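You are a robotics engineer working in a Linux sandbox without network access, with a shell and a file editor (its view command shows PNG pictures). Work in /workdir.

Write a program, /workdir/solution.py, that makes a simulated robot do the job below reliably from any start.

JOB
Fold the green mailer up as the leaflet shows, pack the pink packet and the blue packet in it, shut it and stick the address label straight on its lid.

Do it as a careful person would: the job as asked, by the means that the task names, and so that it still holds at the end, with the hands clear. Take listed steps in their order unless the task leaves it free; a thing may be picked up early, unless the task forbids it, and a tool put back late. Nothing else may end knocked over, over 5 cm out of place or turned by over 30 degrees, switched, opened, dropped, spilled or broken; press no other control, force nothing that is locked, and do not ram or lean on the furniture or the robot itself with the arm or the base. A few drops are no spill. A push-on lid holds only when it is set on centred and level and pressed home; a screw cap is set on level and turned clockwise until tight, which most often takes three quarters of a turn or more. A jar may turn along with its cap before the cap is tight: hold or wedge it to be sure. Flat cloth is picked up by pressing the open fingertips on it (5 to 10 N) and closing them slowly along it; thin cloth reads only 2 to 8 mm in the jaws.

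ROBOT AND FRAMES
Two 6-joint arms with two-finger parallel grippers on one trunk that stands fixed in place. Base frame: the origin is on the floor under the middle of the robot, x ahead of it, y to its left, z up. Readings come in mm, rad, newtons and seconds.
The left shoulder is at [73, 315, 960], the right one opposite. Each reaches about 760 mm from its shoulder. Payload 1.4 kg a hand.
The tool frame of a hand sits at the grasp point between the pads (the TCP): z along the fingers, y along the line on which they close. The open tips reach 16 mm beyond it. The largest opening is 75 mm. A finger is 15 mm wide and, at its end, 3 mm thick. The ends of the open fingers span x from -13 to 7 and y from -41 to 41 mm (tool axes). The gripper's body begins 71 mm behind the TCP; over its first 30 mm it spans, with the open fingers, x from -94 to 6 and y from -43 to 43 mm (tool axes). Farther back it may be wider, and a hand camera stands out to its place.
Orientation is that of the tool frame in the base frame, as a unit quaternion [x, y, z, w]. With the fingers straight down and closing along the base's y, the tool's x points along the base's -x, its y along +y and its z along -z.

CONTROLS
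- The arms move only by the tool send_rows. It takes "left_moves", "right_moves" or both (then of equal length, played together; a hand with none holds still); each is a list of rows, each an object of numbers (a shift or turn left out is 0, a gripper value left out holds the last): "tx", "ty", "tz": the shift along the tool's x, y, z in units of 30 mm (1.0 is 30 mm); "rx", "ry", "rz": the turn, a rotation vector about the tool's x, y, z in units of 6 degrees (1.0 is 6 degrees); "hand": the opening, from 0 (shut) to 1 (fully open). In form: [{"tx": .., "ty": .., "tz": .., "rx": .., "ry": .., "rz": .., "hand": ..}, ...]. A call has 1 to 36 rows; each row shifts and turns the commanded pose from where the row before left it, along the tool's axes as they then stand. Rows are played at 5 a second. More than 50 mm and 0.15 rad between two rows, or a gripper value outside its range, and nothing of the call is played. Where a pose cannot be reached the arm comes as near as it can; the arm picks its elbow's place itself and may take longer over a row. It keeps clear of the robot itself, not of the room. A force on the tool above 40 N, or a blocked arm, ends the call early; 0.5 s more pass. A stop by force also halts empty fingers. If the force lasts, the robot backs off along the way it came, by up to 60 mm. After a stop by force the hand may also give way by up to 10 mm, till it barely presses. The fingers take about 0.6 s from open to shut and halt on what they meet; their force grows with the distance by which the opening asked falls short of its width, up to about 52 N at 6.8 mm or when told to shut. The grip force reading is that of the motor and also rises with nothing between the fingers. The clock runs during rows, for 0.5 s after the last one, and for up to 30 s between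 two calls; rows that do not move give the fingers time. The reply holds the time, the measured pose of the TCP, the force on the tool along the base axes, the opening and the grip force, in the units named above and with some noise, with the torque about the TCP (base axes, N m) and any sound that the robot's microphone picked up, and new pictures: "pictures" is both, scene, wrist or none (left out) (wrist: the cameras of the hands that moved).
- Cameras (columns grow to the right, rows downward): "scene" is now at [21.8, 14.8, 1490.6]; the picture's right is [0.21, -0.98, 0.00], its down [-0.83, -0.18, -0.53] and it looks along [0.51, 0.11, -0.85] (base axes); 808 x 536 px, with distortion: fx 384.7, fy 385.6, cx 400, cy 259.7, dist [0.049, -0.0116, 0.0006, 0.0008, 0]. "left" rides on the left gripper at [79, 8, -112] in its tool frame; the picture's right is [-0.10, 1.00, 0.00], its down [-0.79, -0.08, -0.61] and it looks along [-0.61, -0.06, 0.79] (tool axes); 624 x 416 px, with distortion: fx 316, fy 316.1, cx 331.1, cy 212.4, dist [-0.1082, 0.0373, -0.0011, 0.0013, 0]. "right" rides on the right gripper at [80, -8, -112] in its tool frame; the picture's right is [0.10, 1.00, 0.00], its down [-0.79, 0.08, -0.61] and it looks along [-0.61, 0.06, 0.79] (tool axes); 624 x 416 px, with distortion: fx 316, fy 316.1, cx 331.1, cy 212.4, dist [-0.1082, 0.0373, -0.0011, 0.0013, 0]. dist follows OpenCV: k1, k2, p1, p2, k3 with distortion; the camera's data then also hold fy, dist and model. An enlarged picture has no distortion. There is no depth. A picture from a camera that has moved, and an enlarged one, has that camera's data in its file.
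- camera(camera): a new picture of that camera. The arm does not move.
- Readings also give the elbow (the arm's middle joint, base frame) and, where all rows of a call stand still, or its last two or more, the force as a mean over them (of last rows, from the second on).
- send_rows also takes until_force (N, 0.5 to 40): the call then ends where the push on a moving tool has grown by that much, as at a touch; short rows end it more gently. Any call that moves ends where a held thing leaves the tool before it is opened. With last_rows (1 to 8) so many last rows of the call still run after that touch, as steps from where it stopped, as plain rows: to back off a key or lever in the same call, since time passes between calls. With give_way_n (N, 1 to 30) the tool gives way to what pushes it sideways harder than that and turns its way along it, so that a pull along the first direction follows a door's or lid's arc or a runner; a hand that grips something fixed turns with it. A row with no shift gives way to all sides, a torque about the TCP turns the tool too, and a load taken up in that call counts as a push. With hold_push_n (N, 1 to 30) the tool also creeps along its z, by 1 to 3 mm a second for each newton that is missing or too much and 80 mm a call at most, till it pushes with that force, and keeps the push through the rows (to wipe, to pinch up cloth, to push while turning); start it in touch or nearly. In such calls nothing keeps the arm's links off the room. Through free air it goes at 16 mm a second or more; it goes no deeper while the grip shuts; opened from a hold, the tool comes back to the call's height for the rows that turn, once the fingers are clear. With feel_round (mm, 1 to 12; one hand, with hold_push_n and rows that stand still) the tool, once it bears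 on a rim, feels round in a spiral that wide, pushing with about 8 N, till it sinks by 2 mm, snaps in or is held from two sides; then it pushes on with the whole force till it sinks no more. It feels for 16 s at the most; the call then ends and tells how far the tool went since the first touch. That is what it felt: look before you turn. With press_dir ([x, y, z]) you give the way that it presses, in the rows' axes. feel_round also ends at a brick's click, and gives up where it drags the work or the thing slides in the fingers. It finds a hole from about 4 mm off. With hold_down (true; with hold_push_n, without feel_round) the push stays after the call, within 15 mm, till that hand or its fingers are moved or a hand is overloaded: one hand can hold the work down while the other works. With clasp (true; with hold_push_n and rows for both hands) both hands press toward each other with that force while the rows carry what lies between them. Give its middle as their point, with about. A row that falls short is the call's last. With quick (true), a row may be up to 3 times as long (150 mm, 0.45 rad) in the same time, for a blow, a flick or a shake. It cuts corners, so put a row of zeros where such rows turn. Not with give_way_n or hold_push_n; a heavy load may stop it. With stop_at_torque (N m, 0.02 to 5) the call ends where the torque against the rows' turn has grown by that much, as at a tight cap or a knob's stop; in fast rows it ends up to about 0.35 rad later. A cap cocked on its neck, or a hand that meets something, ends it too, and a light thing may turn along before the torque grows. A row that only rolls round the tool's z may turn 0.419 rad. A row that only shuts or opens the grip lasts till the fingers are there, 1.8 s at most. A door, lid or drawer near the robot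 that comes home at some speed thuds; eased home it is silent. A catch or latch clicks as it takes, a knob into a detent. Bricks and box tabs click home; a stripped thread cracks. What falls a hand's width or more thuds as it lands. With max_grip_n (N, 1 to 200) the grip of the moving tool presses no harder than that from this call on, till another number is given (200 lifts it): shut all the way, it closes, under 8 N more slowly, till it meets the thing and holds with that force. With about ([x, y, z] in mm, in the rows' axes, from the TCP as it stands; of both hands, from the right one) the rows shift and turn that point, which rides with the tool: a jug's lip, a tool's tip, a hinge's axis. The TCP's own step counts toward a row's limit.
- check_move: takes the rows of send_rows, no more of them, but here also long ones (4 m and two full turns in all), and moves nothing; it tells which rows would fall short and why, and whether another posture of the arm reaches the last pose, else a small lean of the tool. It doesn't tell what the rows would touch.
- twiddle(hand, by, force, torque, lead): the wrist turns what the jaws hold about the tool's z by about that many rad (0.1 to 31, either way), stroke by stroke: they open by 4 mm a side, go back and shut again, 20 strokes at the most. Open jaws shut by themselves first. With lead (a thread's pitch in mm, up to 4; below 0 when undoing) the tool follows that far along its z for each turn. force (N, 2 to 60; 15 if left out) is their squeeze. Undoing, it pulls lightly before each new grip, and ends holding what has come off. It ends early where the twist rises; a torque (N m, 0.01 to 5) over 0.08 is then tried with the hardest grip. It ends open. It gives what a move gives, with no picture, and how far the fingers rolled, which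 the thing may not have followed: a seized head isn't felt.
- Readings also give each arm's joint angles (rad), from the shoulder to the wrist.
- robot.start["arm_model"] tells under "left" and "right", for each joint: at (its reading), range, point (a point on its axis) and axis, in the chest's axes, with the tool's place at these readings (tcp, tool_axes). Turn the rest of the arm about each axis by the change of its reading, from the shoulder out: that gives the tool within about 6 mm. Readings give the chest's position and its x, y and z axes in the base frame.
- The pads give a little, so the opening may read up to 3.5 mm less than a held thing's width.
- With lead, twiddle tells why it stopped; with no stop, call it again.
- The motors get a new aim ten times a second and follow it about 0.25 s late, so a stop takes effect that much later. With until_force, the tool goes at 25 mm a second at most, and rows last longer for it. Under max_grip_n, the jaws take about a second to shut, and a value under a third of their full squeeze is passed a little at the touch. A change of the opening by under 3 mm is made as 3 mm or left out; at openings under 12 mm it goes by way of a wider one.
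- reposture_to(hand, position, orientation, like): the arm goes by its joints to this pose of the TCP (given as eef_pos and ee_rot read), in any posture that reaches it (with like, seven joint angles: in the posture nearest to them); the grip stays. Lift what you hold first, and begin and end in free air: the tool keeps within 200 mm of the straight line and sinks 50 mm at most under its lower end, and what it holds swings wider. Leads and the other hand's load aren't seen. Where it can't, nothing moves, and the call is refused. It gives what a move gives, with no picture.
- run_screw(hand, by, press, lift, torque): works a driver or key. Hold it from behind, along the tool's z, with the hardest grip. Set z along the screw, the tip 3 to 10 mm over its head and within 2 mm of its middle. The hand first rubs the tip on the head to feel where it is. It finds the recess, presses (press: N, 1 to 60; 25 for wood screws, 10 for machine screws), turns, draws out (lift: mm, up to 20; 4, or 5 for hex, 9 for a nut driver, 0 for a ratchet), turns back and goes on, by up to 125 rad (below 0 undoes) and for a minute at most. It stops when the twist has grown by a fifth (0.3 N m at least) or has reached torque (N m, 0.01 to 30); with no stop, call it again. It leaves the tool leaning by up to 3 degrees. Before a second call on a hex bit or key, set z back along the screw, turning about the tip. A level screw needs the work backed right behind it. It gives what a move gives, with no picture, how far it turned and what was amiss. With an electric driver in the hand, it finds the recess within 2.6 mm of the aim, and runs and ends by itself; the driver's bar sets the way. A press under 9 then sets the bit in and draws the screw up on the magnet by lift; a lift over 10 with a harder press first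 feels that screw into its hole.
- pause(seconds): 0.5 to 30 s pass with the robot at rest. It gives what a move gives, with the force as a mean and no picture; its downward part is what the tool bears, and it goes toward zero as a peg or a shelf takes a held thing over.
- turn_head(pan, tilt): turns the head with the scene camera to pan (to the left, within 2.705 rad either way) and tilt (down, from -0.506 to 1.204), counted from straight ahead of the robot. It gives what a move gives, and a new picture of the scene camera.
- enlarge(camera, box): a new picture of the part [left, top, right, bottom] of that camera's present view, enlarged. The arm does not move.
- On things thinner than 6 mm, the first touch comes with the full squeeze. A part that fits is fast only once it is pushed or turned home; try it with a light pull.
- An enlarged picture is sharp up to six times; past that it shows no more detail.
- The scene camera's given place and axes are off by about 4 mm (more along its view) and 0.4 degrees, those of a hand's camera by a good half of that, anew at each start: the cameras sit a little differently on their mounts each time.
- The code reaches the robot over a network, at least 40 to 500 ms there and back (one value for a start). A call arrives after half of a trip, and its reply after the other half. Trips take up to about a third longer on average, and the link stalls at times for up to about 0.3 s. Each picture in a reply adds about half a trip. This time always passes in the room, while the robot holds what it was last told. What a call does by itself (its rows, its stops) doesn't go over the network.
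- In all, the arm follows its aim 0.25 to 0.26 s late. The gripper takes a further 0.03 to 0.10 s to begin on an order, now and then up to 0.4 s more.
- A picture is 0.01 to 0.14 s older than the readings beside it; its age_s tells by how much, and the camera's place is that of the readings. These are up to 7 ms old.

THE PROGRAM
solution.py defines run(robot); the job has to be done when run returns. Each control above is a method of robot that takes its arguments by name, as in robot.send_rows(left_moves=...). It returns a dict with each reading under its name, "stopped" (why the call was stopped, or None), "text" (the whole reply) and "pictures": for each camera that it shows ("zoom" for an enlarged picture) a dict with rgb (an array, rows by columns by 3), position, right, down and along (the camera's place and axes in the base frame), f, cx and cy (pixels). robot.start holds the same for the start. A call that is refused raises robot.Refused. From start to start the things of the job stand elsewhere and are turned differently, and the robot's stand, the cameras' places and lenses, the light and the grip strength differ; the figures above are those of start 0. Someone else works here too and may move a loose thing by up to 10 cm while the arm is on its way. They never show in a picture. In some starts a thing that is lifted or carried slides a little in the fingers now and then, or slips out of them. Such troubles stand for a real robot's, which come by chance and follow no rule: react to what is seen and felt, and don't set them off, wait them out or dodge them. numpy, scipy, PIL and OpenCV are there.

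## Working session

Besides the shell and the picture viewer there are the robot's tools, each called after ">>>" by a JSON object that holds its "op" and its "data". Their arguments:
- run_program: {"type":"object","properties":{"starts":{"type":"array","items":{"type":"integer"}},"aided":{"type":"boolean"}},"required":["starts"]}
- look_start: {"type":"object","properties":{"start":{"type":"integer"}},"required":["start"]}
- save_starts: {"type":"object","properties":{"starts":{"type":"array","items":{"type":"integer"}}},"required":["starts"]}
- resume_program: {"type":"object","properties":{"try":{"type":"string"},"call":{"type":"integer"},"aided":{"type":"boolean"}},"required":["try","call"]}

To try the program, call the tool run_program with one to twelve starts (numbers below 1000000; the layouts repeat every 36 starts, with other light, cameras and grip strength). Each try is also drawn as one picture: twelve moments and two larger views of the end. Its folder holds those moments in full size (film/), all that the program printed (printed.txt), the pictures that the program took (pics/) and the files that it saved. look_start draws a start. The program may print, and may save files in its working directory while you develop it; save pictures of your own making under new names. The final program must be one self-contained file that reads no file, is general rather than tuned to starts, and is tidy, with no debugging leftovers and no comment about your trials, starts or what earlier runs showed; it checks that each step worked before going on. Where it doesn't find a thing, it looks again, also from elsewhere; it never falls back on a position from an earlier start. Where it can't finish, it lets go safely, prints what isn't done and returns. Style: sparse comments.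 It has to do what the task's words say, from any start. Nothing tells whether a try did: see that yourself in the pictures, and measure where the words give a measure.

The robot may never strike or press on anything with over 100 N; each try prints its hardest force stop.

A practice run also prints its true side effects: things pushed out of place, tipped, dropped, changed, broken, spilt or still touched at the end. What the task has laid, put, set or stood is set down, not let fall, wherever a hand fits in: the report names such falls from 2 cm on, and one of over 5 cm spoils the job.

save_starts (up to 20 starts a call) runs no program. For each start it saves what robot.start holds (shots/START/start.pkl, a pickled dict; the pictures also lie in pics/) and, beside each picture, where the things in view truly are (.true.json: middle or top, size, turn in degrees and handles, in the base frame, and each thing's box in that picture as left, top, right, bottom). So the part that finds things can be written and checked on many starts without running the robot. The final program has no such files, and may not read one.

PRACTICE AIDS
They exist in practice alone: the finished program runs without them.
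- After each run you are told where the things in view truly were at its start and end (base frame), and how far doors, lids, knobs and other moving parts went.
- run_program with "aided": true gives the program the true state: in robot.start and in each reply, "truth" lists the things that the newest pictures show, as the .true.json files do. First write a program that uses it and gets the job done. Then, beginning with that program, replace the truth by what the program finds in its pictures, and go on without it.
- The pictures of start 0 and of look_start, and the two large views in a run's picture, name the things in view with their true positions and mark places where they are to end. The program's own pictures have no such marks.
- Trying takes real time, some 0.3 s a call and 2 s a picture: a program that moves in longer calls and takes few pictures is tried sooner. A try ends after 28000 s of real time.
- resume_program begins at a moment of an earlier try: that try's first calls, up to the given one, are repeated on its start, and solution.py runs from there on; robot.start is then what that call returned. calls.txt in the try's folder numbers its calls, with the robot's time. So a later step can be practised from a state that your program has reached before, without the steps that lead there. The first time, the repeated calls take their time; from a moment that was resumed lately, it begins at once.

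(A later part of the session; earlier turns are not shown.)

```bash
cd /workdir; cat src/sight.py src/pack.py
```

```text
def tint(rgb, colour):
    """Above zero where a pixel has the colour."""
    r, g, b = np.moveaxis(rgb, -1, 0)
    excess, least = {"green": (g - np.maximum(r, b), 0.11), "blue": (b - np.maximum(r, g), 0.25),
                     "pink": (np.minimum((r + b) / 2 - g, r - b), 0.16)}[colour]
    return excess / ((r + g + b) / 3 + 15) - least


class Chart:
    """A level grid of points, to which pictures are mapped."""

    def __init__(self, low, high, pitch, height=TABLE):
        self.low, self.pitch, self.height = np.array(low[:2], float), pitch, height
        x, y = np.meshgrid(*(np.arange(a, b, pitch) for a, b in zip(self.low, high)))
        self.points = np.dstack([x, y, np.full(x.shape, height)])

    def cells(self, points):
        return (np.asarray(points)[..., :2] - self.low) / self.pitch

    def shadow(self, solids, eye):
        """The cells that these convex solids hide from the eye."""
        mask = np.zeros(self.points.shape[:2], np.uint8)
        for points in solids:
            cast = eye + (points - eye) * (self.height - eye[2]) / np.minimum(points[:, 2:] - eye[2], -1)
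            cv2.fillConvexPoly(mask, cv2.convexHull((8 * self.cells(cast)).astype(np.int32)), 1, shift=3)
        return mask > 0

    def patches(self, mask, least):
        """The points of each connected patch of at least that area, the largest first."""
        count, index = cv2.connectedComponents(mask.astype(np.uint8), connectivity=4)
        areas = np.bincount(index.ravel()) * self.pitch ** 2
        return [self.points[index == i, :2].astype(np.float32) for i in np.argsort(-areas) if i and areas[i] > least]


class View:
    """A picture with the pose of its camera."""

    def __init__(self, picture, correction):
        axes = Rotation.from_matrix(np.transpose([picture[axis] for axis in ("right", "down", "along")])).as_matrix()
        self.correction, self.pose = correction, correction @ frame(axes, picture["position"])
        self.eye = self.pose[:3, 3]
        self.focus, self.centre = np.array([picture["f"], picture.get("fy", picture["f"])]), (picture["cx"], picture["cy"])
        self.lens = picture.get("dist", np.zeros(5))
        self.rgb = cv2.GaussianBlur(np.float32(picture["rgb"]), (0, 0), 0.7)

    def project(self, points):
        local = apply(inverse(self.pose), points)
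        x, y = np.moveaxis(np.clip(local[..., :2] / np.maximum(local[..., 2:], 1), -1.5, 1.5), -1, 0)
        r, (k1, k2, p1, p2) = x * x + y * y, self.lens[:4]
        scale = 1 + r * (k1 + k2 * r) + 2 * (p1 * y + p2 * x)
        return np.float32(np.stack([x * scale + p2 * r, y * scale + p1 * r], -1) * self.focus + self.centre)

    def sample(self, points):
        """The colours at a grid of points; not a number where they are hidden or out of view."""
        return cv2.remap(self.rgb, self.project(points), None, cv2.INTER_LINEAR, borderValue=[np.nan] * 3)

    def hide(self, solids):
        mask = np.zeros(self.rgb.shape[:2], np.uint8)
        for points in solids:
            if ((points - self.eye) @ self.pose[:3, 2]).min() > 30:
                cv2.fillConvexPoly(mask, cv2.convexHull(self.project(points).astype(np.int32)), 1)
        self.rgb[cv2.dilate(mask, np.ones((11, 11))) > 0] = np.nan

    def edges(self, points, normals, reach):
        """How far along each normal the green ends, sought within `reach` pixels, and a pixel's size there."""
        pixel = (points - self.eye) @ self.pose[:3, 2] / self.focus[0]
        steps = np.arange(-reach, reach + 1.0)
        green = tint(self.sample(points[:, None] + (normals * pixel[:, None])[:, None] * steps[:, None]), "green")
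        inner, outer = green[:, :-1], green[:, 1:]
        found = np.where((inner > 0) & (outer <= 0), steps[:-1] + inner / np.maximum(inner - outer, 1e-6), np.inf)
        return found[np.arange(len(found)), np.abs(found).argmin(1)] * pixel, pixel


def panel_rim(name):
    """Points round a panel, the way out at each, and whether the edge is a cut one."""
    outline = np.array(PANELS[name][3], np.float32)
    sense = np.sign(cv2.contourArea(outline, True))
    rim = [(*point, *unit([q[1] - p[1], p[0] - q[0]]) * sense)
           for p, q in zip(outline, np.roll(outline, -1, 0)) for point in strung(p, q, 4.5)[1:-1]]
    points, out = np.hsplit(np.array(rim), 2)
    cut = [all(cv2.pointPolygonTest(np.float32(panel[3]), tuple(p), False) < 0 for panel in PANELS.values()) for p in points + out]
    return np.c_[points, np.zeros(len(rim))], np.c_[out, np.zeros(len(rim))], np.array(cut)


RIMS = {name: panel_rim(name) for name in PANELS}
BOUNDS = {name: ConvexHull(panel[3]).equations for name, panel in PANELS.items()}


def hangs_from(name, crease):
    return name is not None and (name == crease or hangs_from(PANELS[name][0], crease))


def card_solids(place, angles):
    return [apply(place @ T, [(u, v, CARD / 2) for u, v in PANELS[name][3]]) for name, T in folded(angles).items()]


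def first_hit(eye, points, poses):
    """Where the ray to each point meets the card, as a share of the way to the point."""
    nearest = np.full(len(points), np.inf)
    for name, T in poses.items():
        start = apply(inverse(T), eye)
        rays = apply(inverse(T), points) - start
        share = (CARD * (start[2] > 0) - start[2]) / rays[:, 2]
        inside = ((start + share[:, None] * rays)[:, :2] @ BOUNDS[name][:, :2].T + BOUNDS[name][:, 2]).max(1) < 0.3
        nearest = np.where(inside & (share > 0), np.minimum(nearest, share), nearest)
    return nearest


def contour(eye, place, angles):
    """Where the eye sees the green of the card end: the points, their normals and their panels' numbers."""
    poses, rows = {name: place @ T for name, T in folded(angles).items()}, []
    for number, (name, T) in enumerate(poses.items()):
        points, out, cut = RIMS[name]
        points, out = apply(T, points + CARD * UP * (apply(inverse(T), eye)[2] > 0)), out @ T[:3, :3].T
        rays = unit(points - eye)
        across = np.cross(rays, np.cross(T[:3, 2], out))
        normals = unit(across)
        facing = (normals * out).sum(1) * (np.linalg.norm(across, axis=1) > 0.5)
        brown = cut & ((rays * out).sum(1) < -0.7)
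        rows.append(np.c_[points, normals * np.sign(facing)[:, None], brown, np.full(len(cut), number)][np.abs(facing) > 0.06])
    rows = np.concatenate(rows)
    behind = first_hit(eye, rows[:, :3] + 3.5 * rows[:, 3:6], poses)
    rows = rows[np.isinf(behind) | ((rows[:, 6] > 0) & (behind > 1.01))]
    return rows[:, :3], rows[:, 3:6], rows[:, 7].astype(int)


def match(view, clues, pose, yaws, reach, pitch):
    """The pose near this one, turned by one of the yaws, in which each clue's solids cover the most of its evidence; and the mean of that."""
    corners = apply(pose, np.concatenate([solid for _, solids in clues for solid in solids]))
    middle, radius = pose[:3, 3], np.linalg.norm(corners - pose[:3, 3], axis=1).max() + np.ptp(corners[:, 2])
    wide, close = (Chart(middle - r, middle + r, pitch, middle[2]) for r in (radius + reach, radius))
    colours = view.sample(wide.points)
    seen = [cv2.GaussianBlur(np.float32(evidence(colours)) * np.isfinite(colours[..., 0]), (0, 0), 1.5) for evidence, _ in clues]
    found = []
    for yaw in yaws:
        turned = tipped(middle, UP, yaw) @ pose
        masks = np.float32([close.shadow([apply(turned, solid) for solid in solids], view.eye) for _, solids in clues])
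        _, score, _, cell = cv2.minMaxLoc(sum(cv2.matchTemplate(*pair, cv2.TM_CCORR) for pair in zip(seen, masks)))
        found.append((score, shifted(turned, [*(pitch * np.array(cell) - reach), 0]), score / masks.sum()))
    return max(found, key=lambda f: f[0])[1:]


def locate(view, place, angles, yaws, reach):
    return match(view, [(lambda rgb: 2 * (tint(rgb, "green") > 0) - 1, card_solids(np.eye(4), angles))], place, yaws, reach, 4)[0]


# `agreed` and `missed` count the visible points of the contour that do and do not lie on an edge in the picture.
Fit = namedtuple("Fit", "place angles information agreed missed")


def fit_card(view, place, angles, pivot=None):
    """Fit the place and the angles of the loose creases; with a pivot the card may also leave the table."""
    loose = [name for name, angle in angles.items() if angle % 90]
    hangs = np.array([[hangs_from(name, crease) for crease in loose] for name in PANELS])
    lying = 1e-5 if pivot is None else 1
    prior = np.r_[30, 30, 30 * lying, 0.2 * lying, 0.2 * lying, 0.2, [0.08] * len(loose)] ** -2.0
    pivot, angles, total = place[:3, 3] if pivot is None else pivot, dict(angles), np.zeros(len(prior))
    for reach in (30, 24, 18, 13, 9, 7, 5, 4, 4):
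        points, normals, panels = contour(view.eye, place, angles)
        offsets, pixel = view.edges(points, normals, reach)
        hinges = [(np.cross(place[:3, :3] @ axis, points - apply(place, point)) * normals).sum(1)
                  for point, axis in (crease_line(name, angles) for name in loose)]
        slopes = np.c_[normals, np.cross(points - pivot, normals), np.reshape(hinges, (-1, len(points))).T * hangs[panels]]
        found, step = np.isfinite(offsets), np.zeros(len(prior))
        slopes, wanted = slopes[found] / pixel[found, None], offsets[found] / pixel[found]
        for _ in range(5):
            weighted = slopes.T / (1 + ((wanted - slopes @ step) * 4 / reach) ** 2)
            information = weighted @ slopes + np.diag(prior)
            step = np.linalg.solve(information, weighted @ wanted - prior * total)
        total += step
        place = nudge(step, pivot) @ place
        angles.update({name: angles[name] + math.degrees(change) for name, change in zip(loose, step[6:])})
    seen, close = np.isfinite(view.sample(points[None])[0, :, 0]), np.abs(offsets) < 2.5 * pixel
    return Fit(place, angles, information, (seen & close).sum(), (seen & ~close).sum())


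def reshaped(mask, how, cells):
    return cv2.morphologyEx(np.uint8(mask), how, cv2.getStructuringElement(cv2.MORPH_ELLIPSE, (cells, cells))) > 0


def packet_clues(colour):
    return [(lambda rgb: 3 * (tint(rgb, colour) > 0), [PACKET])]


def grey(rgb, wood):
    """The brightness of what has no colour, relative to the table's."""
    red, green, blue = np.moveaxis(rgb / wood, -1, 0)
    return np.where((blue > 1.35 * red) & (blue > 1.2 * green) & (green > red), red, np.nan)


def label_clues(wood):
    margin = [block(x, y, [0]) for x, y in (((-58, 58), (46, 92)), ((-58, -50), (-12, 46)), ((50, 58), (-12, 46)))]
    return [(lambda rgb: 2 * reshaped(grey(rgb, wood) > 0.9, cv2.MORPH_CLOSE, 5) - 1, [LABEL]),
            (lambda rgb: 2 * (grey(rgb, wood) < 0.9) - 1, margin)]


def wood_colour(view):
    colours = view.sample(Chart((300, -350), (600, 350), 8).points)
    warmth = colours[..., 0] / (colours[..., 2] + 5)
    return np.median(colours[warmth > 0.9 * np.nanpercentile(warmth, 90)], axis=0)


def wooden(rgb, wood):
    shade = rgb / wood
    level = shade.mean(-1, keepdims=True)
    return ((np.abs(shade - level) < 0.09 * level) & (level > 0.4)).all(-1)


def find_table(view, wood):
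    """The corner of the room in which the table stands, with x toward the wall behind and y toward the one on the left."""
    chart = Chart((100, -700), (1100, 800), 4)
    points = chart.points[reshaped(wooden(view.sample(chart.points), wood), cv2.MORPH_OPEN, 5)]

    def edge(values):
        values = np.sort(values)
        rank = np.arange(len(values))
        scores = rank - np.searchsorted(values, values - 12) - 0.3 * rank[::-1]
        return scores.max(), values[scores.argmax()]

    found = [(R, *map(edge, (points @ R).T[:2])) for R in (turn(UP, yaw) for yaw in np.arange(-12.25, 12.5, 0.5))]
    R, (_, x), (_, y) = max(found, key=lambda f: f[1][0] + f[2][0])
    return frame(R, R @ [x, y, TABLE])


def find_others(view, wood, table, known):
    """Solids round whatever else stands on the table. What hides the table's far edge is tall and leans back."""
    chart = Chart((100, -800), (1000, 750), 4)
    colours, (x, y, _) = view.sample(chart.points), np.moveaxis(apply(inverse(table), chart.points), -1, 0)
    explained = wooden(colours, wood) | reshaped(chart.shadow(known, view.eye), cv2.MORPH_DILATE, 9) | np.isnan(colours[..., 0])
    mask = reshaped((15 - DEPTH < x) & (x < -25) & (y < -25) & ~explained, cv2.MORPH_OPEN, 5)
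    for points in chart.patches(mask, 900):
        foot = cv2.approxPolyDP(cv2.convexHull(points), 4, True)[:, 0]
        foot = np.c_[foot, np.full(len(foot), TABLE)]
        tall = apply(inverse(table), foot)[:, 0].max() > -60
        yield np.r_[foot - 50 * UP, foot, foot + (table[:3, :3] @ [70, 0, 270] if tall else 35 * UP)]
SLOTS = {"pink": 33, "blue": -33}


def packet_grip(pose, pitch, opening=0.0):
    return Touch(pose @ posed(attitude(0, pitch), [6 * sin(pitch), 0, 5 * abs(sin(pitch)) - 4]), opening, on=("base", ("inner", -1), ("outer", -1)))


class Packer(Surveyor):
    """Carries the packets."""

    def __init__(self, robot):
        super().__init__(robot)
        self.packed = set()

    def carry(self, colour, course, ranges):
        """Take the packet low over the table and through the poses that course(*settings) gives, and set it down at the last."""
        start = self.find(colour)

        def touches(side, taken, laid, pitch, *settings):
            first = start @ frame(turn(UP, taken))
            poses = [first, shifted(first, (80 if self.in_box(start) else 26) * UP)] + [T @ frame(turn(UP, laid)) for T in course(*settings)]
            grips = [packet_grip(T, pitch, 52) for T in poses]
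            ends = [grips[0]._replace(opening=68), grips[-1]._replace(opening=57)]
            return [backed(ends[0], -45 * ends[0].pose[:3, 2]), ends[0], *grips[1:], ends[1], backed(ends[1], -75 * ends[1].pose[:3, 2])]

        def stages(side, *settings):
            return [self.stage({self.hand(side): touch}) for touch in touches(side, *settings)]

        def twist(way):
            side, taken, laid = way
            middle = [liked for liked, _, _ in ranges]
            return sum(abs(self.hand(side).solve(t.pose)[5]) for t in touches(*way, 0, *middle)[1::3]) + 3 * (side * start[1, 3] > 0)

        self.furnish(colour)
        ways = sorted(((side, taken, laid) for side in (-1, 1) for taken in (0, 180) for laid in (0, 180)), key=twist)[:3]
        settings = self.plan(f"carry the {colour} packet", stages, [(15, -35, 50)] + ranges, ways=ways)
        arm, (above, around, *held, opened, clear) = self.hand(settings[0]), touches(*settings)
        self.furnish()
        self.rest(self.hand(arm.side))
        self.travel(arm, above)
        self.settle(arm, tries=2)
        view = self.hand_view(arm)
        seen, score = match(view, packet_clues(colour), start, range(-30, 31, 3), 40, 2)
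        self.noted("hover", colour, view, seen, score)
        if score < 0.25 or gap(seen, start)[0] > 14:
            raise Failed(f"the {colour} packet was moved")
        self.glide({arm: around}, step=8)
        self.hold(arm, 1, 0, max_grip_n=6)
        for touch in held:
            if not 12 < arm.opening < 56:
                raise Failed(f"the {colour} packet is not in the fingers")
            self.glide({arm: touch._replace(opening=0)}, step=7 if touch is held[-1] else 15)
            if touch is held[-2]:
                self.settle(arm, tries=2)
        kept = arm.opening > 12
        self.snap("set", arm.name)
        self.hold(arm, 2, opened.opening / WIDEST)
        self.glide({arm: clear}, step=10, max_grip_n=200)
        self.loose[colour] = course(*settings[4:])[-1]
        self.furnish()
        self.rest()
        self.find(colour)
        if not kept:
            raise Failed(f"the {colour} packet slipped from the fingers")

    def in_box(self, pose):
        return self.angles["inner", 1] > 80 and (np.abs(apply(inverse(self.place) @ pose, PACKET)[:, :2]) < [88, 66]).all()

    def pack(self, colour):
        def course(lean, v, u):
            slot = self.place @ frame(turn([0, -side, 0], lean) @ turn(UP, 90), [side * u, v, CARD + 8 + 25 * sin(lean)])
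            over = shifted(slot, 76 * slot[:3, 2])
            beside = self.place @ frame(turn(UP, 90), [math.copysign(205, apply(inverse(self.place), start[:3, 3])[0]), 0, 35])
            return [over, slot] if self.in_box(start) else [beside, shifted(blend(beside, over, 0.35), 40 * UP), over, slot]

        self.rest()
        self.look()
        start, side = self.find(colour), np.sign(SLOTS[colour])
        self.carry(colour, course, [(8, 0, 16), (6, 1, 10), (33, 31, 36)])
        self.look()
        if not self.in_box(self.loose[colour]):
            raise Failed(f"the {colour} packet is not in the mailer")
        self.packed.add(colour)
        del self.loose[colour]
        self.furnish()
```

```bash
cd /workdir; cat src/arrange.py; cat src/ex.py
```

```text
HOLDS = np.array([(u, v, CARD + 1) for u, v in symmetric([(112, -88), (155, 0), (112, 88), (102, 188)]) + [(0, -95), (0, 262)]])
MIDDLE = np.array([0.0, 55.0, 0.0])
SPOT = [(0, -1, 70), (0, -150, 150), (0, -45, 45)]


def gripping(u, v, direction, camera=1):
    """Fingers flat on both faces of the unfolded blank, their tips at (u, v)."""
    return aimed([u, v, CARD / 2], [cos(direction), sin(direction), 0], [camera * sin(direction), -camera * cos(direction), 0])


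def lying(x, y, yaw):
    return posed(turn(UP, yaw), [x, y, TABLE], MIDDLE)


def bearings(place):
    return np.r_[apply(place, MIDDLE)[:2], heading(place)]


def between(one, two, share):
    change = bearings(two) - bearings(one)
    return lying(*bearings(one) + share * np.r_[change[:2], (change[2] + 180) % 360 - 180])


def fingertip(arm, point, yaw=0.0, pitch=0.0, roll=0.0):
    """Shut fingers on a point, with the wrist right above it as far as the arm reaches."""
    out = point - arm.shoulder
    R = attitude(math.degrees(math.atan2(out[1], out[0])), pitch + np.interp(math.hypot(*out[:2]), [430, 650], [10, 50]), roll)
    return Touch(posed(R @ turn(UP, yaw), point), near=25)


class Arranger(Packer):
    """Brings the mailer to where there is room to work on it."""

    def spot(self, beyond, y, yaw):
        """A place that far beyond the nearest one at which the mailer faces the robot and lies well on the table."""
        place = frame(turn(UP, yaw - 90), [365, y, TABLE])
        front = block((-50, 50), [-118], [0]) if self.angles["front"] < 45 else block((-88, 88), [-59], [0])
        return shifted(place, [beyond + max(0, 18 - self.on_table(apply(place, front)).min()), 0, 0])

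    def course(self, goal, leeway):
        """Places by which the flat blank gets past the fixed things to about the goal."""
        self.furnish(*PACKETS)
        room, points, found = self.room, thinned(self.card(np.eye(4)), 12), []
        self.furnish()
        start, end = bearings(self.place), bearings(goal)
        for swing in np.array([0, -360]) + (end[2] - start[2]) % 360:
            legs = math.ceil(max(abs(swing) / 38, np.linalg.norm(end[:2] - start[:2]) / 130, 1))
            line = np.linspace(start, [*end[:2], start[2] + swing], legs + 1)

            def misfit(x):
                stops = line + np.r_[NONE, x].reshape(-1, 3)
                along = [lying(*p + share * (q - p)) for p, q in zip(stops, stops[1:]) for share in (0.3, 0.65, 1)]
                lack = [np.r_[24 - room.distances(apply(place, points)), 95 - self.on_table(apply(place, MIDDLE))] for place in along]
                lack.append(18 - self.on_table(apply(along[-1], [(-50, -118, 0), (50, -118, 0)])))
                return np.r_[np.maximum(np.concatenate(lack), 0), x * np.r_[[0.04, 0.04, 1] * (legs - 1), np.array([1.5, 0.7, 3]) / leeway]]

            if abs(swing) < 250:
                fit = least_squares(misfit, np.zeros(3 * legs), x_scale=30, max_nfev=25, ftol=0.01)
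                found.append((fit.cost + 20 * legs, [lying(*stop) for stop in line[1:] + fit.x.reshape(-1, 3)]))
        self.noted("course", found)
        return min(found, key=lambda f: f[0])[1]

    def clear_way(self, places):
        """Set aside the packets that lie where the blank will pass or where the hands will work."""
        swept = [self.card(between(p, q, share)) for p, q in zip([self.place, *places], places) for share in (0, 0.25, 0.5, 0.75, 1)]
        work = apply(places[-1], Chart((-225, -60), (226, 240), 15, 0).points.reshape(-1, 3))
        taken, corner = thinned(np.concatenate([*swept, work]), 10), inverse(self.table)
        for colour in sorted(PACKETS, key=lambda name: -self.loose[name][1, 3]):
            self.furnish(colour)
            room = self.room
            self.furnish()

            def free(pose):
                return (np.abs(apply(inverse(pose), taken)[:, :2]) - [41, 25]).max(1).min()

            def fitness(pose):
                edge = apply(pose, Shape(PACKET).points)
                near = min(room.distances(edge).min() - 10, self.on_table(edge).min(), pose[0, 3] - 255, 28)
                return min(free(pose), 60) + 3 * near - 0.05 * gap(pose, self.loose[colour])[0]

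            if free(self.loose[colour]) < 12:
                grid = Chart((-570, -200), (-280, -60), 18, 9).points.reshape(-1, 3)
                aside = max((self.table @ frame(None, point) for point in grid), key=fitness)
                if free(aside) > free(self.loose[colour]) + 15:
                    self.carry(colour, lambda yaw: [aside @ frame(turn(UP, yaw), height * UP) for height in (26, -2)], [(0, -20, 20)])

    def drag(self, goal):
        """Slide the flat blank under two fingertips; the one that goes the farther presses the harder."""
        places = [between(self.place, goal, share) for share in np.linspace(0, 1, 11)]
        tracks = np.array([apply(place, HOLDS) for place in places]).transpose(1, 0, 2)
        speeds = np.gradient(tracks, axis=1) + 1e-3

        def hands(k, one, two, *leans):
            out = {}
            for arm, i, lean in zip(self.arms, (one, two), (leans[:3], leans[3:])):
                push = np.clip(16 * np.linalg.norm(speeds[i]) / np.linalg.norm(speeds[[one, two]], axis=(1, 2)).max(), 6, 13)
                out[arm] = fingertip(arm, tracks[i, k], *lean)._replace(force=push * (0.5 * unit(speeds[i, k]) - UP))
            return out

        def awkwardness(pair):
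            reach = [np.linalg.norm((tracks[i] - arm.shoulder)[:, :2], axis=1) for i, arm in zip(pair, self.arms)]
            return np.abs(np.subtract(reach, 350)).max(1).sum() + 2 * max(0, 290 - tracks[pair, :, 0].min())

        usable = [i for i, track in enumerate(tracks) if self.on_table(track).min() > 15 and (HOLDS[i, 1] >= 0 or self.angles["front"] < 4)]
        pairs = sorted(((i, j) for i in usable for j in usable if np.linalg.norm(HOLDS[i] - HOLDS[j]) > 230), key=awkwardness)
        settings = self.plan("slide the blank", lambda *s: [self.stage(hands(k, *s), place=places[k]) for k in (0, 5, 10)],
                             [(0, -90, 90), (0, -20, 25), (0, -20, 20)] * 2, ways=pairs[:3])
        steps = [hands(k, *settings) for k in range(len(places))]

        def still(touches, height, pressing=0):
            return {arm: backed(t, height * UP, force=t.force * UP * pressing) for arm, t in touches.items()}

        for arm, touch in still(steps[0], 30).items():
            self.travel(arm, touch)
        self.glide(still(steps[0], 0), still(steps[0], 0, 0.5), still(steps[0], 0, 1), *steps,
                   still(steps[-1], 0, 1), still(steps[-1], 0, 0.5), still(steps[-1], 0), still(steps[-1], 50))
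        self.place = between(self.place, goal, 0.85)
        self.rest()
        self.look()

    def arrange(self, goal, leeway=10):
        for _ in range(12):
            places = self.course(goal, leeway)
            self.clear_way(places)
            distance, angle = gap(self.place, places[-1])
            if distance < 12 and angle < 0.09:
                return
            try:
                self.drag(places[0])
            except NoRoom:
                self.drag(between(self.place, places[0], 0.45))
        raise Failed("the blank does not slide into place")

    def feel_table(self):
        """Touch the blank with each hand, which tells how far the fingertips stand from their camera."""
        for arm in self.arms:
            touch = fingertip(arm, apply(self.place, [-60 * arm.side, 0, CARD]))._replace(force=-6 * UP)
            self.press({arm: touch})
            self.contacts.append((arm, arm.loaded))
            self.leave(arm, 40 * UP)
            self.rest(arm)
        self.adjust()

    def front_grip(self, place, angles, u, slant, side=1):
        pose = place @ panel_pose("front", {**self.angles, **angles}) @ gripping(side * u, -82, 90 + side * slant, side)
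        return Touch(pose, at=apply(inverse(pose) @ place, [side * u, -59, 0]), on=("front", ("front ear", side)))

    def grasp(self, arm, touch, away, opening=40):
        self.approach(arm, backed(touch, NONE, opening=opening), away)
        self.hold(arm, 1, 0, max_grip_n=200)
        if not 1.0 < arm.opening < 5.0:
            raise Failed(f"the {arm.name} hand did not get hold of the card")

    def bring(self, goal):
        """Move the mailer: flat under the fingertips, later by its front wall."""
        if self.angles["front"] < 60:
            return self.arrange(goal, 1)

        def held(side, *grip):
            places = [between(self.place, goal, share) for share in (0, 0.5, 1)]
            return [self.stage({self.hand(side): self.front_grip(place, {}, *grip, side)}, place=place) for place in places]

        side, *grip = self.plan("move the box", held, [(0, -40, 40), (0, -25, 40)], ways=[(1,), (-1,)])
        arm, (first, *later) = self.hand(side), held(side, *grip)
        self.rest(self.hand(-side))
        self.grasp(arm, first.hands[arm], 60 * UP, 30)
        self.glide(*[stage.hands for stage in later])
        self.settle(arm)
        self.place = goal
        self.leave(arm, 65 * UP, 24)
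        self.rest()
        self.look()

    def prepare(self, what, make, ranges, others=(), ways=((),)):
        """Plan a step, after moving the mailer if there is more room for the step elsewhere."""
        def elsewhere(*settings):
            self.place = self.spot(*settings[-3:])
            stages, self.place = make(*settings[:-3]), here
            return stages

        here, (least, settings) = self.place, self.best(make, ranges, others, ways)
        if least < 1:
            better, moved = self.best(elsewhere, ranges + SPOT, [(*settings[-len(ranges):], 0, here[1, 3], heading(here) + 90)], ways)
            self.noted("elsewhere", what, least, better, moved[-3:])
            if better > max(least + 3, -4):
                self.bring(self.spot(*moved[-3:]))
                least, settings = self.best(make, ranges, [moved[-3 - len(ranges):-3]], ways)
        return self.approved(what, make, least, settings)
def make(robot):
    b=Body(robot); preset(b); b.angles={}; return b
def both(b,TL,TR,n): b.play({a:[a.solve(blend(a.goal,T,(i+1)/n)) for i in range(n)] for a,T in zip(b.arms,(TL,TR))})
def along(heading,pitch):
    """fingers' direction and camera side for a hand pitched toward heading (mailer frame, 0=+u)"""
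    return [cos(heading)*sin(pitch),sin(heading)*sin(pitch),-cos(pitch)],[-cos(heading),-sin(heading),0]
def drag(b):
    L,R=b.arms
    HL=aimed([-70,30,3],[sin(35),0,-cos(35)],[0,-1,0]); HR=aimed([70,30,3],[-sin(35),0,-cos(35)],[0,-1,0])
    b.B=B=frame(rot_z(-math.pi/2),[390,-8.6,740])
    b.swing({L:L.solve(shifted(B@HL,[0,0,60])),R:R.solve(shifted(B@HR,[0,0,60]))},{L:0,R:0})
    both(b,shifted(B@HL,[0,0,-12]),shifted(B@HR,[0,0,-12]),8)
    B2=shifted(B,[50,0,0])
    both(b,shifted(B2@HL,[0,0,-12]),shifted(B2@HR,[0,0,-12]),8)
    both(b,shifted(B2@HL,[0,0,80]),shifted(B2@HR,[0,0,80]),8)
    b.B=shifted(B,[25,0,0]); b.B=true_blank(b)
def pin(b,a,H,force,grip=0):
    b.swing({a:a.solve(shifted(H,[0,0,45]))},{a:grip}); b.move(a,shifted(H,[0,0,4])); b.settle(a)
    b.push(a,[H],[0,0,-force]); show(b,'pin',a)
def unpin(b,a,up=60):
    b.push(a,[],[0,0,0],rows=3); b.move(a,shifted(a.goal,[0,0,up]))
def watcher(b,a,eye,target,up=(0,0,1)):
    """put the hand camera at eye looking at target (mailer frame)"""
    C=np.array([79,8*a.side,-112.]); look=unit([-.61,-.06*a.side,.79]); down=unit([-.79,-.08*a.side,-.61]); down=unit(down-look*(down@look))
    d=unit(np.subtract(target,eye)); dn=-unit(np.array(up,float)-d*(d@up))
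    Rm=np.column_stack([d,dn,np.cross(d,dn)])@np.column_stack([look,down,np.cross(look,down)]).T
    return b.B@frame(Rm,np.array(eye)-Rm@C)
def wrench(a):
    """force and torque exerted about the tip from joint trail"""
    tau=(a.joints_for(a.sent)-a.q-LAG*a.way)*STIFFNESS
    return tau
UP=np.array([0,0,1.])
def turn(axis,deg): return rot_exp(math.radians(deg)*unit(axis))
def edge_lift(b,a,crease,out,length,cam,pitch=0,top=32,H=24,N=14):
    B=b.B; out=np.array(out,float); crease=np.array(crease,float); axis=np.cross(out,UP)
    R0=aimed([0,0,0],-UP,cam)[:3,:3]@rot_y(-math.radians(pitch)); s=np.sign(R0[:,1]@out)
    o=min(72,length+10); x=1+min(4,pitch/4)
    IN=np.array([x,-s*(o/2+1),14.5]); OUT=np.array([x,s*o/2,14.5])
    def pose(t,p,at): Rm=turn(axis,t)@R0; return B@frame(Rm,p-Rm@at)
    O=lambda d,w:pose(-6,crease+out*(length+d)+UP*w,OUT)
    E=lambda t,w=3:pose(t,crease+out*(length-4-o)+UP*w,IN)
    b.swing({a:a.solve(O(8,40))},{a:o/75}); b.move(a,O(8,5)); b.settle(a)
    b.move(a,O(7,1)); b.settle(a,tries=2); b.move(a,O(-3,1),step=2); b.settle(a,tries=2); show(b,'nudged',a)
    b.move(a,E(-2.5),turn=.02); b.push(a,[E(-2.5)],[0,0,-H],IN+[0,s*6,0]); show(b,'down',a)
    b.hold(a,3,0,max_grip_n=N); show(b,'shut',a)
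    b.push(a,[E(t) for t in np.arange(1,top+.1,3)],[0,0,-H],IN); show(b,'up',a); snap(b,'up',a.name)
    b.hold(a,2,min(1,(o+4)/75)); b.push(a,[E(top-8,6)],[0,0,0],rows=3); b.play({a:[a.solve(E(10,45))]},{a:1},max_grip_n=200); snap(b,'free',a.name)
def place(b,x,y,yaw,pts=((-125,0),(125,0)),H=7):
    B=b.B; y0=math.atan2(B[1,0],B[0,0]); y1=math.radians(yaw)
    def at(s): return frame(rot_z(y0+s*wrap(y1-y0)),B[:3,3]+s*(np.array([x,y,740])-B[:3,3]))
    tip=lambda a,s,w=3:apply(at(s),[*pts[a.side<0],w])
    def Q(a,s,w): return a.solve(aimed(tip(a,s,w),[.25,-.25*a.side,-1],[-1,0,0]))
    def go(ss,ws,fs):
        P={a:[Q(a,s,w) for s,w in zip(ss,ws)] for a in b.arms}
        b.play(P,None,{a:[a.lean(q,f*(D[a]-UP*H)) for q,f in zip(P[a],fs)] for a in b.arms})
    b.swing({a:Q(a,0,50) for a in b.arms},{a:0 for a in b.arms}); D={a:np.zeros(3) for a in b.arms}
    go([0]*5,[30,15,6,3,3],[0,0,0,.5,1])
    n=int(max(np.linalg.norm(tip(a,1)-tip(a,0)) for a in b.arms)/15)+1
    D={a:unit(tip(a,.1)-tip(a,0))*.5*H for a in b.arms}
    for s in list(np.arange(1,n+1)/n)+[1]*3:
        go([s,s],[3,3],[1,1])
        for a in b.arms:
            d=D[a]+.7*a.shortfall()*[1,1,0]; D[a]=d*min(1,1.2*H/np.linalg.norm(d))
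    show(b,'dragged',*b.arms); go([1]*5,[3,3,20,45,70],[.5,0,0,0,0])
    b.B=at(1); b.B=true_blank(b)
def moment(k,a,rest=0): return k*max(0,min(a-rest,.44*a+5))
def arc(b,a,pose,angles,hinge,axis,torque,at=TIP,key=None,band=(-5,5),limit=5,tol=4):
    B=b.B; h=apply(B,hinge); ax=B[:3,:3]@unit(axis); slip=np.zeros(2); extra=0.
    def polar(p): d=p-h; r=d-ax*(d@ax); return np.linalg.norm(r),d@ax,unit(r)
    for i,t in enumerate(angles):
        T=pose(t); rho,along_,rad=polar(apply(T,at)); tang=np.cross(ax,rad); last=i==len(angles)-1
        for k in range(6 if last else 3):
            b.stride(a,shifted(T,rad*slip[0]+ax*slip[1]),(torque(t)/(rho+slip[0])+extra)*tang,at,1 if k else 2)
            r1,a1,rad1=polar(apply(a.pose,at)); lag=-rho*math.atan2(rad1@tang,rad1@rad)
            if DRY: lag=0
            else: slip=np.clip([r1-rho,a1-along_],[band[0],-5],[band[1],5])
            extra=np.clip(extra+lag*(.8/(tang@a.give(at)@tang+1)+.04),-limit,limit)
            log('  arc%d'%t,'lag %.1f rho %.1f ax %.1f F %.1f extra %.1f'%(lag,r1,a1-along_,torque(t)/rho,extra))
            if lag<(1.5 if last else tol): break
        if key: b.angles[key]=t
        if DRY: show(b,'arc%d'%t,a)
        if lag>15: snap(b,'failed',a.name); raise Failed('arc')
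```

```bash
cd /workdir; cat src/fold.py
```

```text
def gripping(u, v, heading, camera=1):
    """Fingers flat on both faces of the unfolded blank, their tips at (u, v)."""
    return aimed([u, v, CARD / 2], [cos(heading), sin(heading), 0], [camera * sin(heading), -camera * cos(heading), 0])


def rested(place, angles):
    return shifted(place, UP * (TABLE + CARD / 2 - apply(place, card_points(tuple(angles.items())))[:, 2].min()))


PIN = [(20, -10, 45), (35, 15, 55), (0, -40, 30), (90, -20, 130)]
# The three crease angles of a side wall; the hand's lean and opening; its push on the card and toward the box.
ROLL = [(40, 0, 0, 55, 0, 0.8, 0), (58, 2, 1, 55, 0, 1.3, 0), (76, 3, 2, 55, 0, 1.5, 0), (90, 6, 5, 55, 0, 2.2, 0),
        (91, 8, 7, 55, 70, 2.3, 0), (92, 18, 15, 50, 70, 3.2, 0), (89, 30, 25, 45, 70, 3.4, -0.5), (85, 42, 35, 40, 70, 3.6, -0.3),
        (83, 54, 45, 34, 68, 3.8, 0), (83, 63, 55, 26, 60, 4.0, 1), (84, 70, 65, 18, 50, 4.0, 2.5), (86, 76, 72, 10, 38, 4.0, 3.5)]


class Folder(Mover):
    def nudging(self, angles, panel, along, depth, R, opening=0.0, finger=0, free=1, moments=None):
        """A fingertip on a panel's outer face, `depth` in from its edge, holding its crease at that angle."""
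        angles = {**self.angles, **angles}
        _, crease, away, _ = PANELS[panel]
        T = panel_pose(panel, angles)
        out, normal = T[:3, :2] @ away, T[:3, 2]
        edge = apply(T, [*(crease + np.multiply(away, panel_size(panel)[1]) + along * np.abs(away[::-1])), 0])
        flanks = np.concatenate([(FINGER[4:8] * [1, s, 1] - TIP) @ R.T for s in ([finger] if finger else [1, -1])])
        ride = np.clip(np.arctan2(flanks @ normal, flanks @ out).max(), 0, 1.2) if R[:, 2] @ out < 0 else 0
        corner = 5.5 * abs(R[:, 0] @ normal) + (1.2 if finger else 2.5) * abs(R[:, 1] @ normal)
        tip = edge - depth * (math.cos(ride) * out + math.sin(ride) * normal) - corner * normal
        contact = edge if ride else tip
        moments = {panel: crease_moment(panel, angles[panel], self.angles[panel]), **(moments or {})}
        levers = np.array([cross(axis, contact - point) for point, axis in (crease_line(name, angles) for name in moments)])
        force = np.linalg.solve(levers.T @ levers + 60 * np.eye(3), levers.T @ list(moments.values()))
        at, turned = TIP + [0, finger * (opening / 2 + 1.2), 0], self.place[:3, :3]
        axes = np.array([normal, out, cross(normal, out)]) @ turned.T
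        return Touch(self.place @ posed(R, tip, at), opening, turned @ force, at, (), axes, free, depth + 10)

    def pinch(self, arm):
        self.hold(arm, 1, 0, max_grip_n=200)
        if not 1.0 < arm.opening < 5.0:
            raise Failed(f"the {arm.name} hand did not get hold of the card")

    def pinning(self, side, u, right, back, spin):
        pose = self.place @ posed(leaning(right, back, spin, side), [side * u, 0, CARD + 2])
        return {self.hand(side): Touch(pose, force=-20 * UP, near=25)}

    def front_grip(self, place, angles, u, slant, side=1):
        pose = place @ panel_pose("front", {**self.angles, **angles}) @ gripping(side * u, -82, 90 + side * slant, side)
        return Touch(pose, at=apply(inverse(pose) @ place, [side * u, -59, 0]), on=("front", ("front ear", side)))

    def grasp(self, arm, touch, away, opening=40):
        self.approach(arm, backed(touch, NONE, opening=opening), away)
        self.pinch(arm)

    def raise_front(self):
        left, right = self.arms

        def pushed(angle, u, lean, back, *pin):
            touch = self.nudging({"front": angle}, "front", u, np.interp(angle, [35, 60], [8, 15]), leaning(lean, back, 90), 28, 1)
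            held = Touch(self.place @ posed(leaning(*pin, -1), [-18, 32, CARD + 2]), force=-20 * UP, near=25)
            return self.stage({right: touch, left: held}, {"front": angle})

        rest = self.angles["front"]
        settings = self.plan("raise the front wall", lambda *s: [pushed(a, *s) for a in (rest, 90, 158)], [(35, 10, 55), (25, 0, 45), (-30, -45, -25)] + PIN[1:])
        first = pushed(rest, *settings).hands
        self.travel(right, self.resting(right))
        self.press({left: first[left]})
        self.approach(right, backed(first[right], -10 * self.place[:3, 1]), 45 * UP)
        self.glide({right: first[right]}, step=4)
        self.guide([{right: pushed(a, *settings).hands[right]} for a in (*range(22, 143, 12), 150, 158) if a > rest])
        self.snap("front", "right")
        self.robot.pause(seconds=18)
        self.angles.update({"front": 93, ("front ear", 1): -22, ("front ear", -1): -22})
        free = backed(pushed(85, *settings).hands[right], NONE)
        self.glide({right: pushed(128, *settings).hands[right]}, {right: free}, {right: backed(free, -45 * free.pose[:3, 2])}, rows=3)
        self.leave(left, 80 * UP)

    def raise_back(self, target):
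        left, right = self.arms
        start, broken = self.place, 30.0

        def lifting(angle, u, slant, *pin):
            place, angles = start @ tipped([0, 59, CARD / 2], [-1, 0, 0], angle), {"back": angle, "front": min(self.angles["front"], 104 - angle)}
            grip = self.front_grip(place, angles, u, slant)
            force = place[:3, 2] * (crease_moment("back", angle, 0) / 118 + 0.2)
            held = Touch(start @ posed(leaning(*pin, -1), [-45, 76, CARD + 2]), force=-14 * UP, near=25)
            return self.stage({right: grip._replace(force=force, axes=place[:3, [2, 1, 0]].T, free=1), left: held}, angles, place)

        def both(place, angles, u, slant, v, skew, loaded=False):
            angles = {**self.angles, **angles}
            lid = place @ panel_pose("lid", angles) @ gripping(-60, v, -skew)
            crease = apply(inverse(lid) @ place, crease_line("lid", angles)[0] + [u, 0, 0])
            wall = (place @ panel_pose("back", angles))[:3, [2, 1, 0]].T
            bend, unbend = crease_moment("back", angles["back"], broken), crease_moment("lid", angles["lid"], 0)
            pushes = [(bend - unbend) / 63, min(-bend / 118 - 0.5, (bend - unbend) / 63 * cos(angles["back"]))]
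            force = np.linalg.lstsq([wall[0], place[:3, 2]], pushes, rcond=None)[0] * loaded
            counter = -force * [1, 1, angles["back"] < 80] - loaded * UP * (angles["back"] >= 80)
            return self.stage({left: Touch(lid, 0, force, crease, ("lid", ("wing", -1)), wall, 1),
                               right: self.front_grip(place, angles, u, slant)._replace(force=counter, axes=place[:3, [1, 0, 2]].T, free=1)},
                              angles, place)

        def taking(tilt, roll, yaw, pull, sag, *grips):
            R = turn(UP, yaw) @ turn([0, 1, 0], roll) @ turn([-1, 0, 0], tilt + 0.8 * roll + broken)
            angles = {**self.angles, "front": 85 - sag, "back": broken}
            return both(rested(target @ posed(R, [0, -59 - pull, 0], [0, -59, 0]), angles), angles, *grips)

        def bending(angle, *grips):
            return both(target, {"front": np.interp(angle, [95, 157], [82, 66]), "back": angle, "lid": np.interp(angle, [95, 157], [0, -50])}, *grips, loaded=True)

        def lowering(share, take, *grips):
            angles = {**self.angles, "front": 82, "back": 80}
            angles = {name: angle + share * (angles[name] - angle) for name, angle in take.angles.items()}
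            return both(rested(blend(take.place, target, share), angles), angles, *grips, loaded=True)

        def stages(*settings):
            take, grips = taking(*settings), settings[5:]
            wide = take.hands[left]._replace(opening=WIDEST)
            eased = both(target, {"back": 92, "lid": -22}, *grips)
            out = backed(eased.hands[left], -85 * eased.hands[left].pose[:3, 2], opening=WIDEST)
            return [take._replace(hands={**take.hands, left: t}) for t in (wide, backed(wide, -85 * take.place[:3, 0]))] + [
                lowering(0.35, take, *grips), lowering(0.7, take, *grips), bending(110, *grips), bending(157, *grips), eased._replace(hands={left: out})]

        settings = self.plan("raise the back wall", stages, [
            (5, -5, 30), (15, 0, 35), (0, -40, 40), (0, -60, 100), (15, 0, 30), (10, -30, 50), (25, -10, 45), (180, 160, 205), (20, -10, 40)])
        grips = settings[5:]
        pin = self.plan("break the back crease", lambda *s: [lifting(a, *grips[:2], *s) for a in (0, 58)], [(40, 15, 60), (0, -30, 40), (60, -30, 130)])
        flat = lifting(0, *grips[:2], *pin).hands
        self.grasp(right, flat[right], -60 * flat[right].pose[:3, 2])
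        self.press({left: flat[left]})
        self.guide([{right: lifting(a, *grips[:2], *pin).hands[right]} for a in (8, 18, 28, 38, 48, 58)], limit=3)
        self.snap("broken")
        self.glide(*[{right: backed(lifting(a, *grips[:2], *pin).hands[right], NONE)} for a in (48, 39, broken)])
        rests, eased, take = self.angles, lifting(broken, *grips[:2], *pin), taking(*settings)
        self.place, self.angles = eased.place, eased.angles
        self.leave(left, -90 * flat[left].pose[:3, 2])
        self.travel(left, self.resting(left))
        self.glide({right: take.hands[right]._replace(force=0.4 * UP)})
        self.settle(right, tries=1)
        self.place, self.angles = take.place, take.angles
        self.snap("lifted")
        self.grasp(left, take.hands[left], -85 * take.place[:3, 0], WIDEST)
        self.place, self.angles = target, rests
        self.glide(*[lowering(share, take, *grips).hands for share in np.linspace(0.1, 1, 10)])
        self.snap("down")
        self.guide([bending(angle, *grips).hands for angle in (90, 104, 118, 130, 140, 149, 157)])
        self.snap("bent")
        self.robot.pause(seconds=18)
        self.angles.update({"back": 92, "lid": -22, ("back ear", 1): -22, ("back ear", -1): -22})
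        rest = both(target, {}, *grips).hands
        self.glide(rest, rows=8)
        self.leave(left, -85 * rest[left].pose[:3, 2], WIDEST)
        self.leave(right, 65 * UP, 30)

    def fold_ear(self, wall, side, holder):
        arm, ear, way = self.hand(side), (wall + " ear", side), 1 if wall == "back" else -1
        start = self.angles[ear]

        def touch(angle, right, back, spin, swing):
            R = turn(UP, -side * way * swing * (1 - angle / 145)) @ leaning(right, back, spin, side)
            push = self.nudging({ear: angle, wall: upright(angle)}, ear, way * 81, 17, R)
            return push._replace(force=0.85 * push.force - UP * np.interp(angle, [60, 110], [0, 1.2]))

        def upright(angle):
            return np.interp(angle, [0, 60], [self.angles[wall], 90])

        def stages(*settings):
            first = touch(start, *settings)
            return [self.stage({arm: backed(first, 30 * first.axes[1] - 10 * first.axes[0]), **holder})] + [
                self.stage({arm: touch(a, *settings), **holder}, {ear: a, wall: upright(a)}) for a in (start, 40, 90, 145)]

        settings = self.plan("fold an ear", stages, [(45, 25, 72), (-10, -35, 35), (-40, -100, 130), (0, -30, 30)], [(50, 0, -80, 0), (65, 0, 20, 0)])
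        first = touch(start, *settings)
        self.approach(arm, backed(first, -10 * first.axes[0]), 30 * first.axes[1])
        self.guide([{arm: touch(angle, *settings)} for angle in np.linspace(start, 145, 11)[1:]], limit=3)
        self.robot.pause(seconds=6)
        self.snap("ear", arm.name)
        self.angles[ear] = 82
        last = touch(62, *settings)
        self.glide(*[{arm: touch(angle, *settings)} for angle in (125, 105, 85)], {arm: backed(last, NONE)},
                   {arm: backed(last, -30 * last.pose[:3, 2])})

    def fold_ears(self, side):
        self.travel(self.hand(side), self.resting(self.hand(side)))
        holder = self.pinning(-side, *self.plan("hold the base", lambda *s: [self.stage(self.pinning(-side, *s))], PIN))
        self.press(holder)
        self.look()
        for wall in ("back", "front"):
            self.fold_ear(wall, side, holder)
        self.leave(self.hand(-side), 70 * UP)

    def rock(self, side):
        """Bend a side flap up by tipping the box onto it."""
        arm = self.hand(side)

        def rocked(angle, u, slant, wall=self.angles["front"]):
            place = self.place @ tipped([side * 88.5, 0, CARD / 2], [0, side, 0], angle)
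            grip = self.front_grip(place, {"front": wall}, u, slant, side)
            edge = apply(inverse(grip.pose) @ self.place, [side * 135, -50, 0])
            return self.stage({arm: grip._replace(force=-UP * min(4.5, angle / 4), at=edge)}, {("outer", side): angle}, place)

        settings = self.plan("tip the box", lambda *s: [rocked(a, *s) for a in (0, 55)], [(0, -45, 45), (-10, -35, 25)])
        level = rocked(0, *settings).hands[arm]
        self.travel(self.hand(-side), self.resting(self.hand(-side)))
        self.grasp(arm, level, -60 * level.pose[:3, 2], 30)
        self.glide(*[rocked(angle, *settings).hands for angle in (11, 22, 33, 44, 55, 55)])
        self.snap("rocked")
        self.glide(*[{arm: backed(rocked(angle, *settings).hands[arm], NONE)} for angle in (44, 33, 22, 11, 0)], rocked(0, *settings, 92).hands)
        self.angles["outer", side] = sprung_back(55)
        self.leave(arm, 65 * UP, 30)

    def roll_side(self, side):
        arm = self.hand(side)
        outer, top, inner = (("outer", side), ("top", side), ("inner", side))
        self.travel(arm, self.resting(arm))

        def rolled(wall, strip, fold, lean, opening, push, inward, v, back, *pin):
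            angles = {outer: wall, top: strip, inner: fold}
            touch = self.nudging(angles, inner, v, 22, leaning(lean, back, 0, side), opening, side, 1 + (strip > 25))
            touch = touch._replace(force=push * touch.axes[0] - inward * side * self.place[:3, 0])
            return self.stage({arm: touch, **self.pinning(-side, *pin)}, angles)

        course = [(self.angles[outer], 0, 0, 55, 0, 0, 0)] + ROLL
        settings = self.plan("roll a side wall", lambda *s: [rolled(*course[i], *s) for i in (0, 5, 8, 10, 12)], [(-5, -25, 10), (-20, -45, -5)] + PIN)
        self.press(self.pinning(-side, *settings[2:]))
        self.look()
        steps = [{arm: rolled(*state, *settings).hands[arm]} for state in course]
        first = steps[0][arm]
        self.approach(arm, backed(first, -8 * first.axes[0]), 45 * side * self.place[:3, 0])
        self.guide(steps[1:6], limit=1)
        self.snap("up", arm.name)
        self.guide(steps[6:10], limit=3)
        self.snap("over", arm.name)
        self.guide(steps[10:], limit=3)
        self.snap("rolled", arm.name)
        self.lock_side(side, *settings[:2])
        self.angles.update({outer: 90, top: 90, inner: 90, ("front ear", side): 90, ("back ear", side): 90})
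        self.snap("left", arm.name)
        self.leave(self.hand(-side), 70 * UP)

    def lock_side(self, side, v, back):
        """Squeeze the rolled flap into a double wall, ease its tabs over the floor and press them into their slots."""
        arm = self.hand(side)

        def squeezing(lean, lift):
            return {arm: Touch(self.place @ posed(leaning(lean, back, 0, side), [side * 90, v, 26], TIP - [0, side * 4.5, 0]), 0, lift * UP)}

        def over(u, height, opening=0, push=0):
            return {arm: Touch(self.place @ posed(leaning(0, back, 0, side), [side * u, v, height]), opening, -push * UP)}

        self.clicks = 0
        self.glide(squeezing(0, -1), rows=6)
        for lean in (16, 22, 28):
            self.glide(squeezing(lean, 4), squeezing(0, -1), rows=5)
            if arm.opening < 11:
                break
        self.snap("squeezed", arm.name)
        if not 6 < arm.opening < 12:
            raise Failed("a side wall does not close")
        self.glide(squeezing(0, 0), over(85, 26, 22), over(85, 78, 22), over(82.5, 78), over(82.5, 72), rows=3)
        self.settle(arm)
        self.glide(over(82.5, 68, 0, 8), over(82.5, 68, 0, 19), rows=4)
        self.glide(over(82.5, 70), over(82.5, 125), rows=3)
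        if not self.clicks:
            raise Failed("the tabs of a side wall did not click")
```

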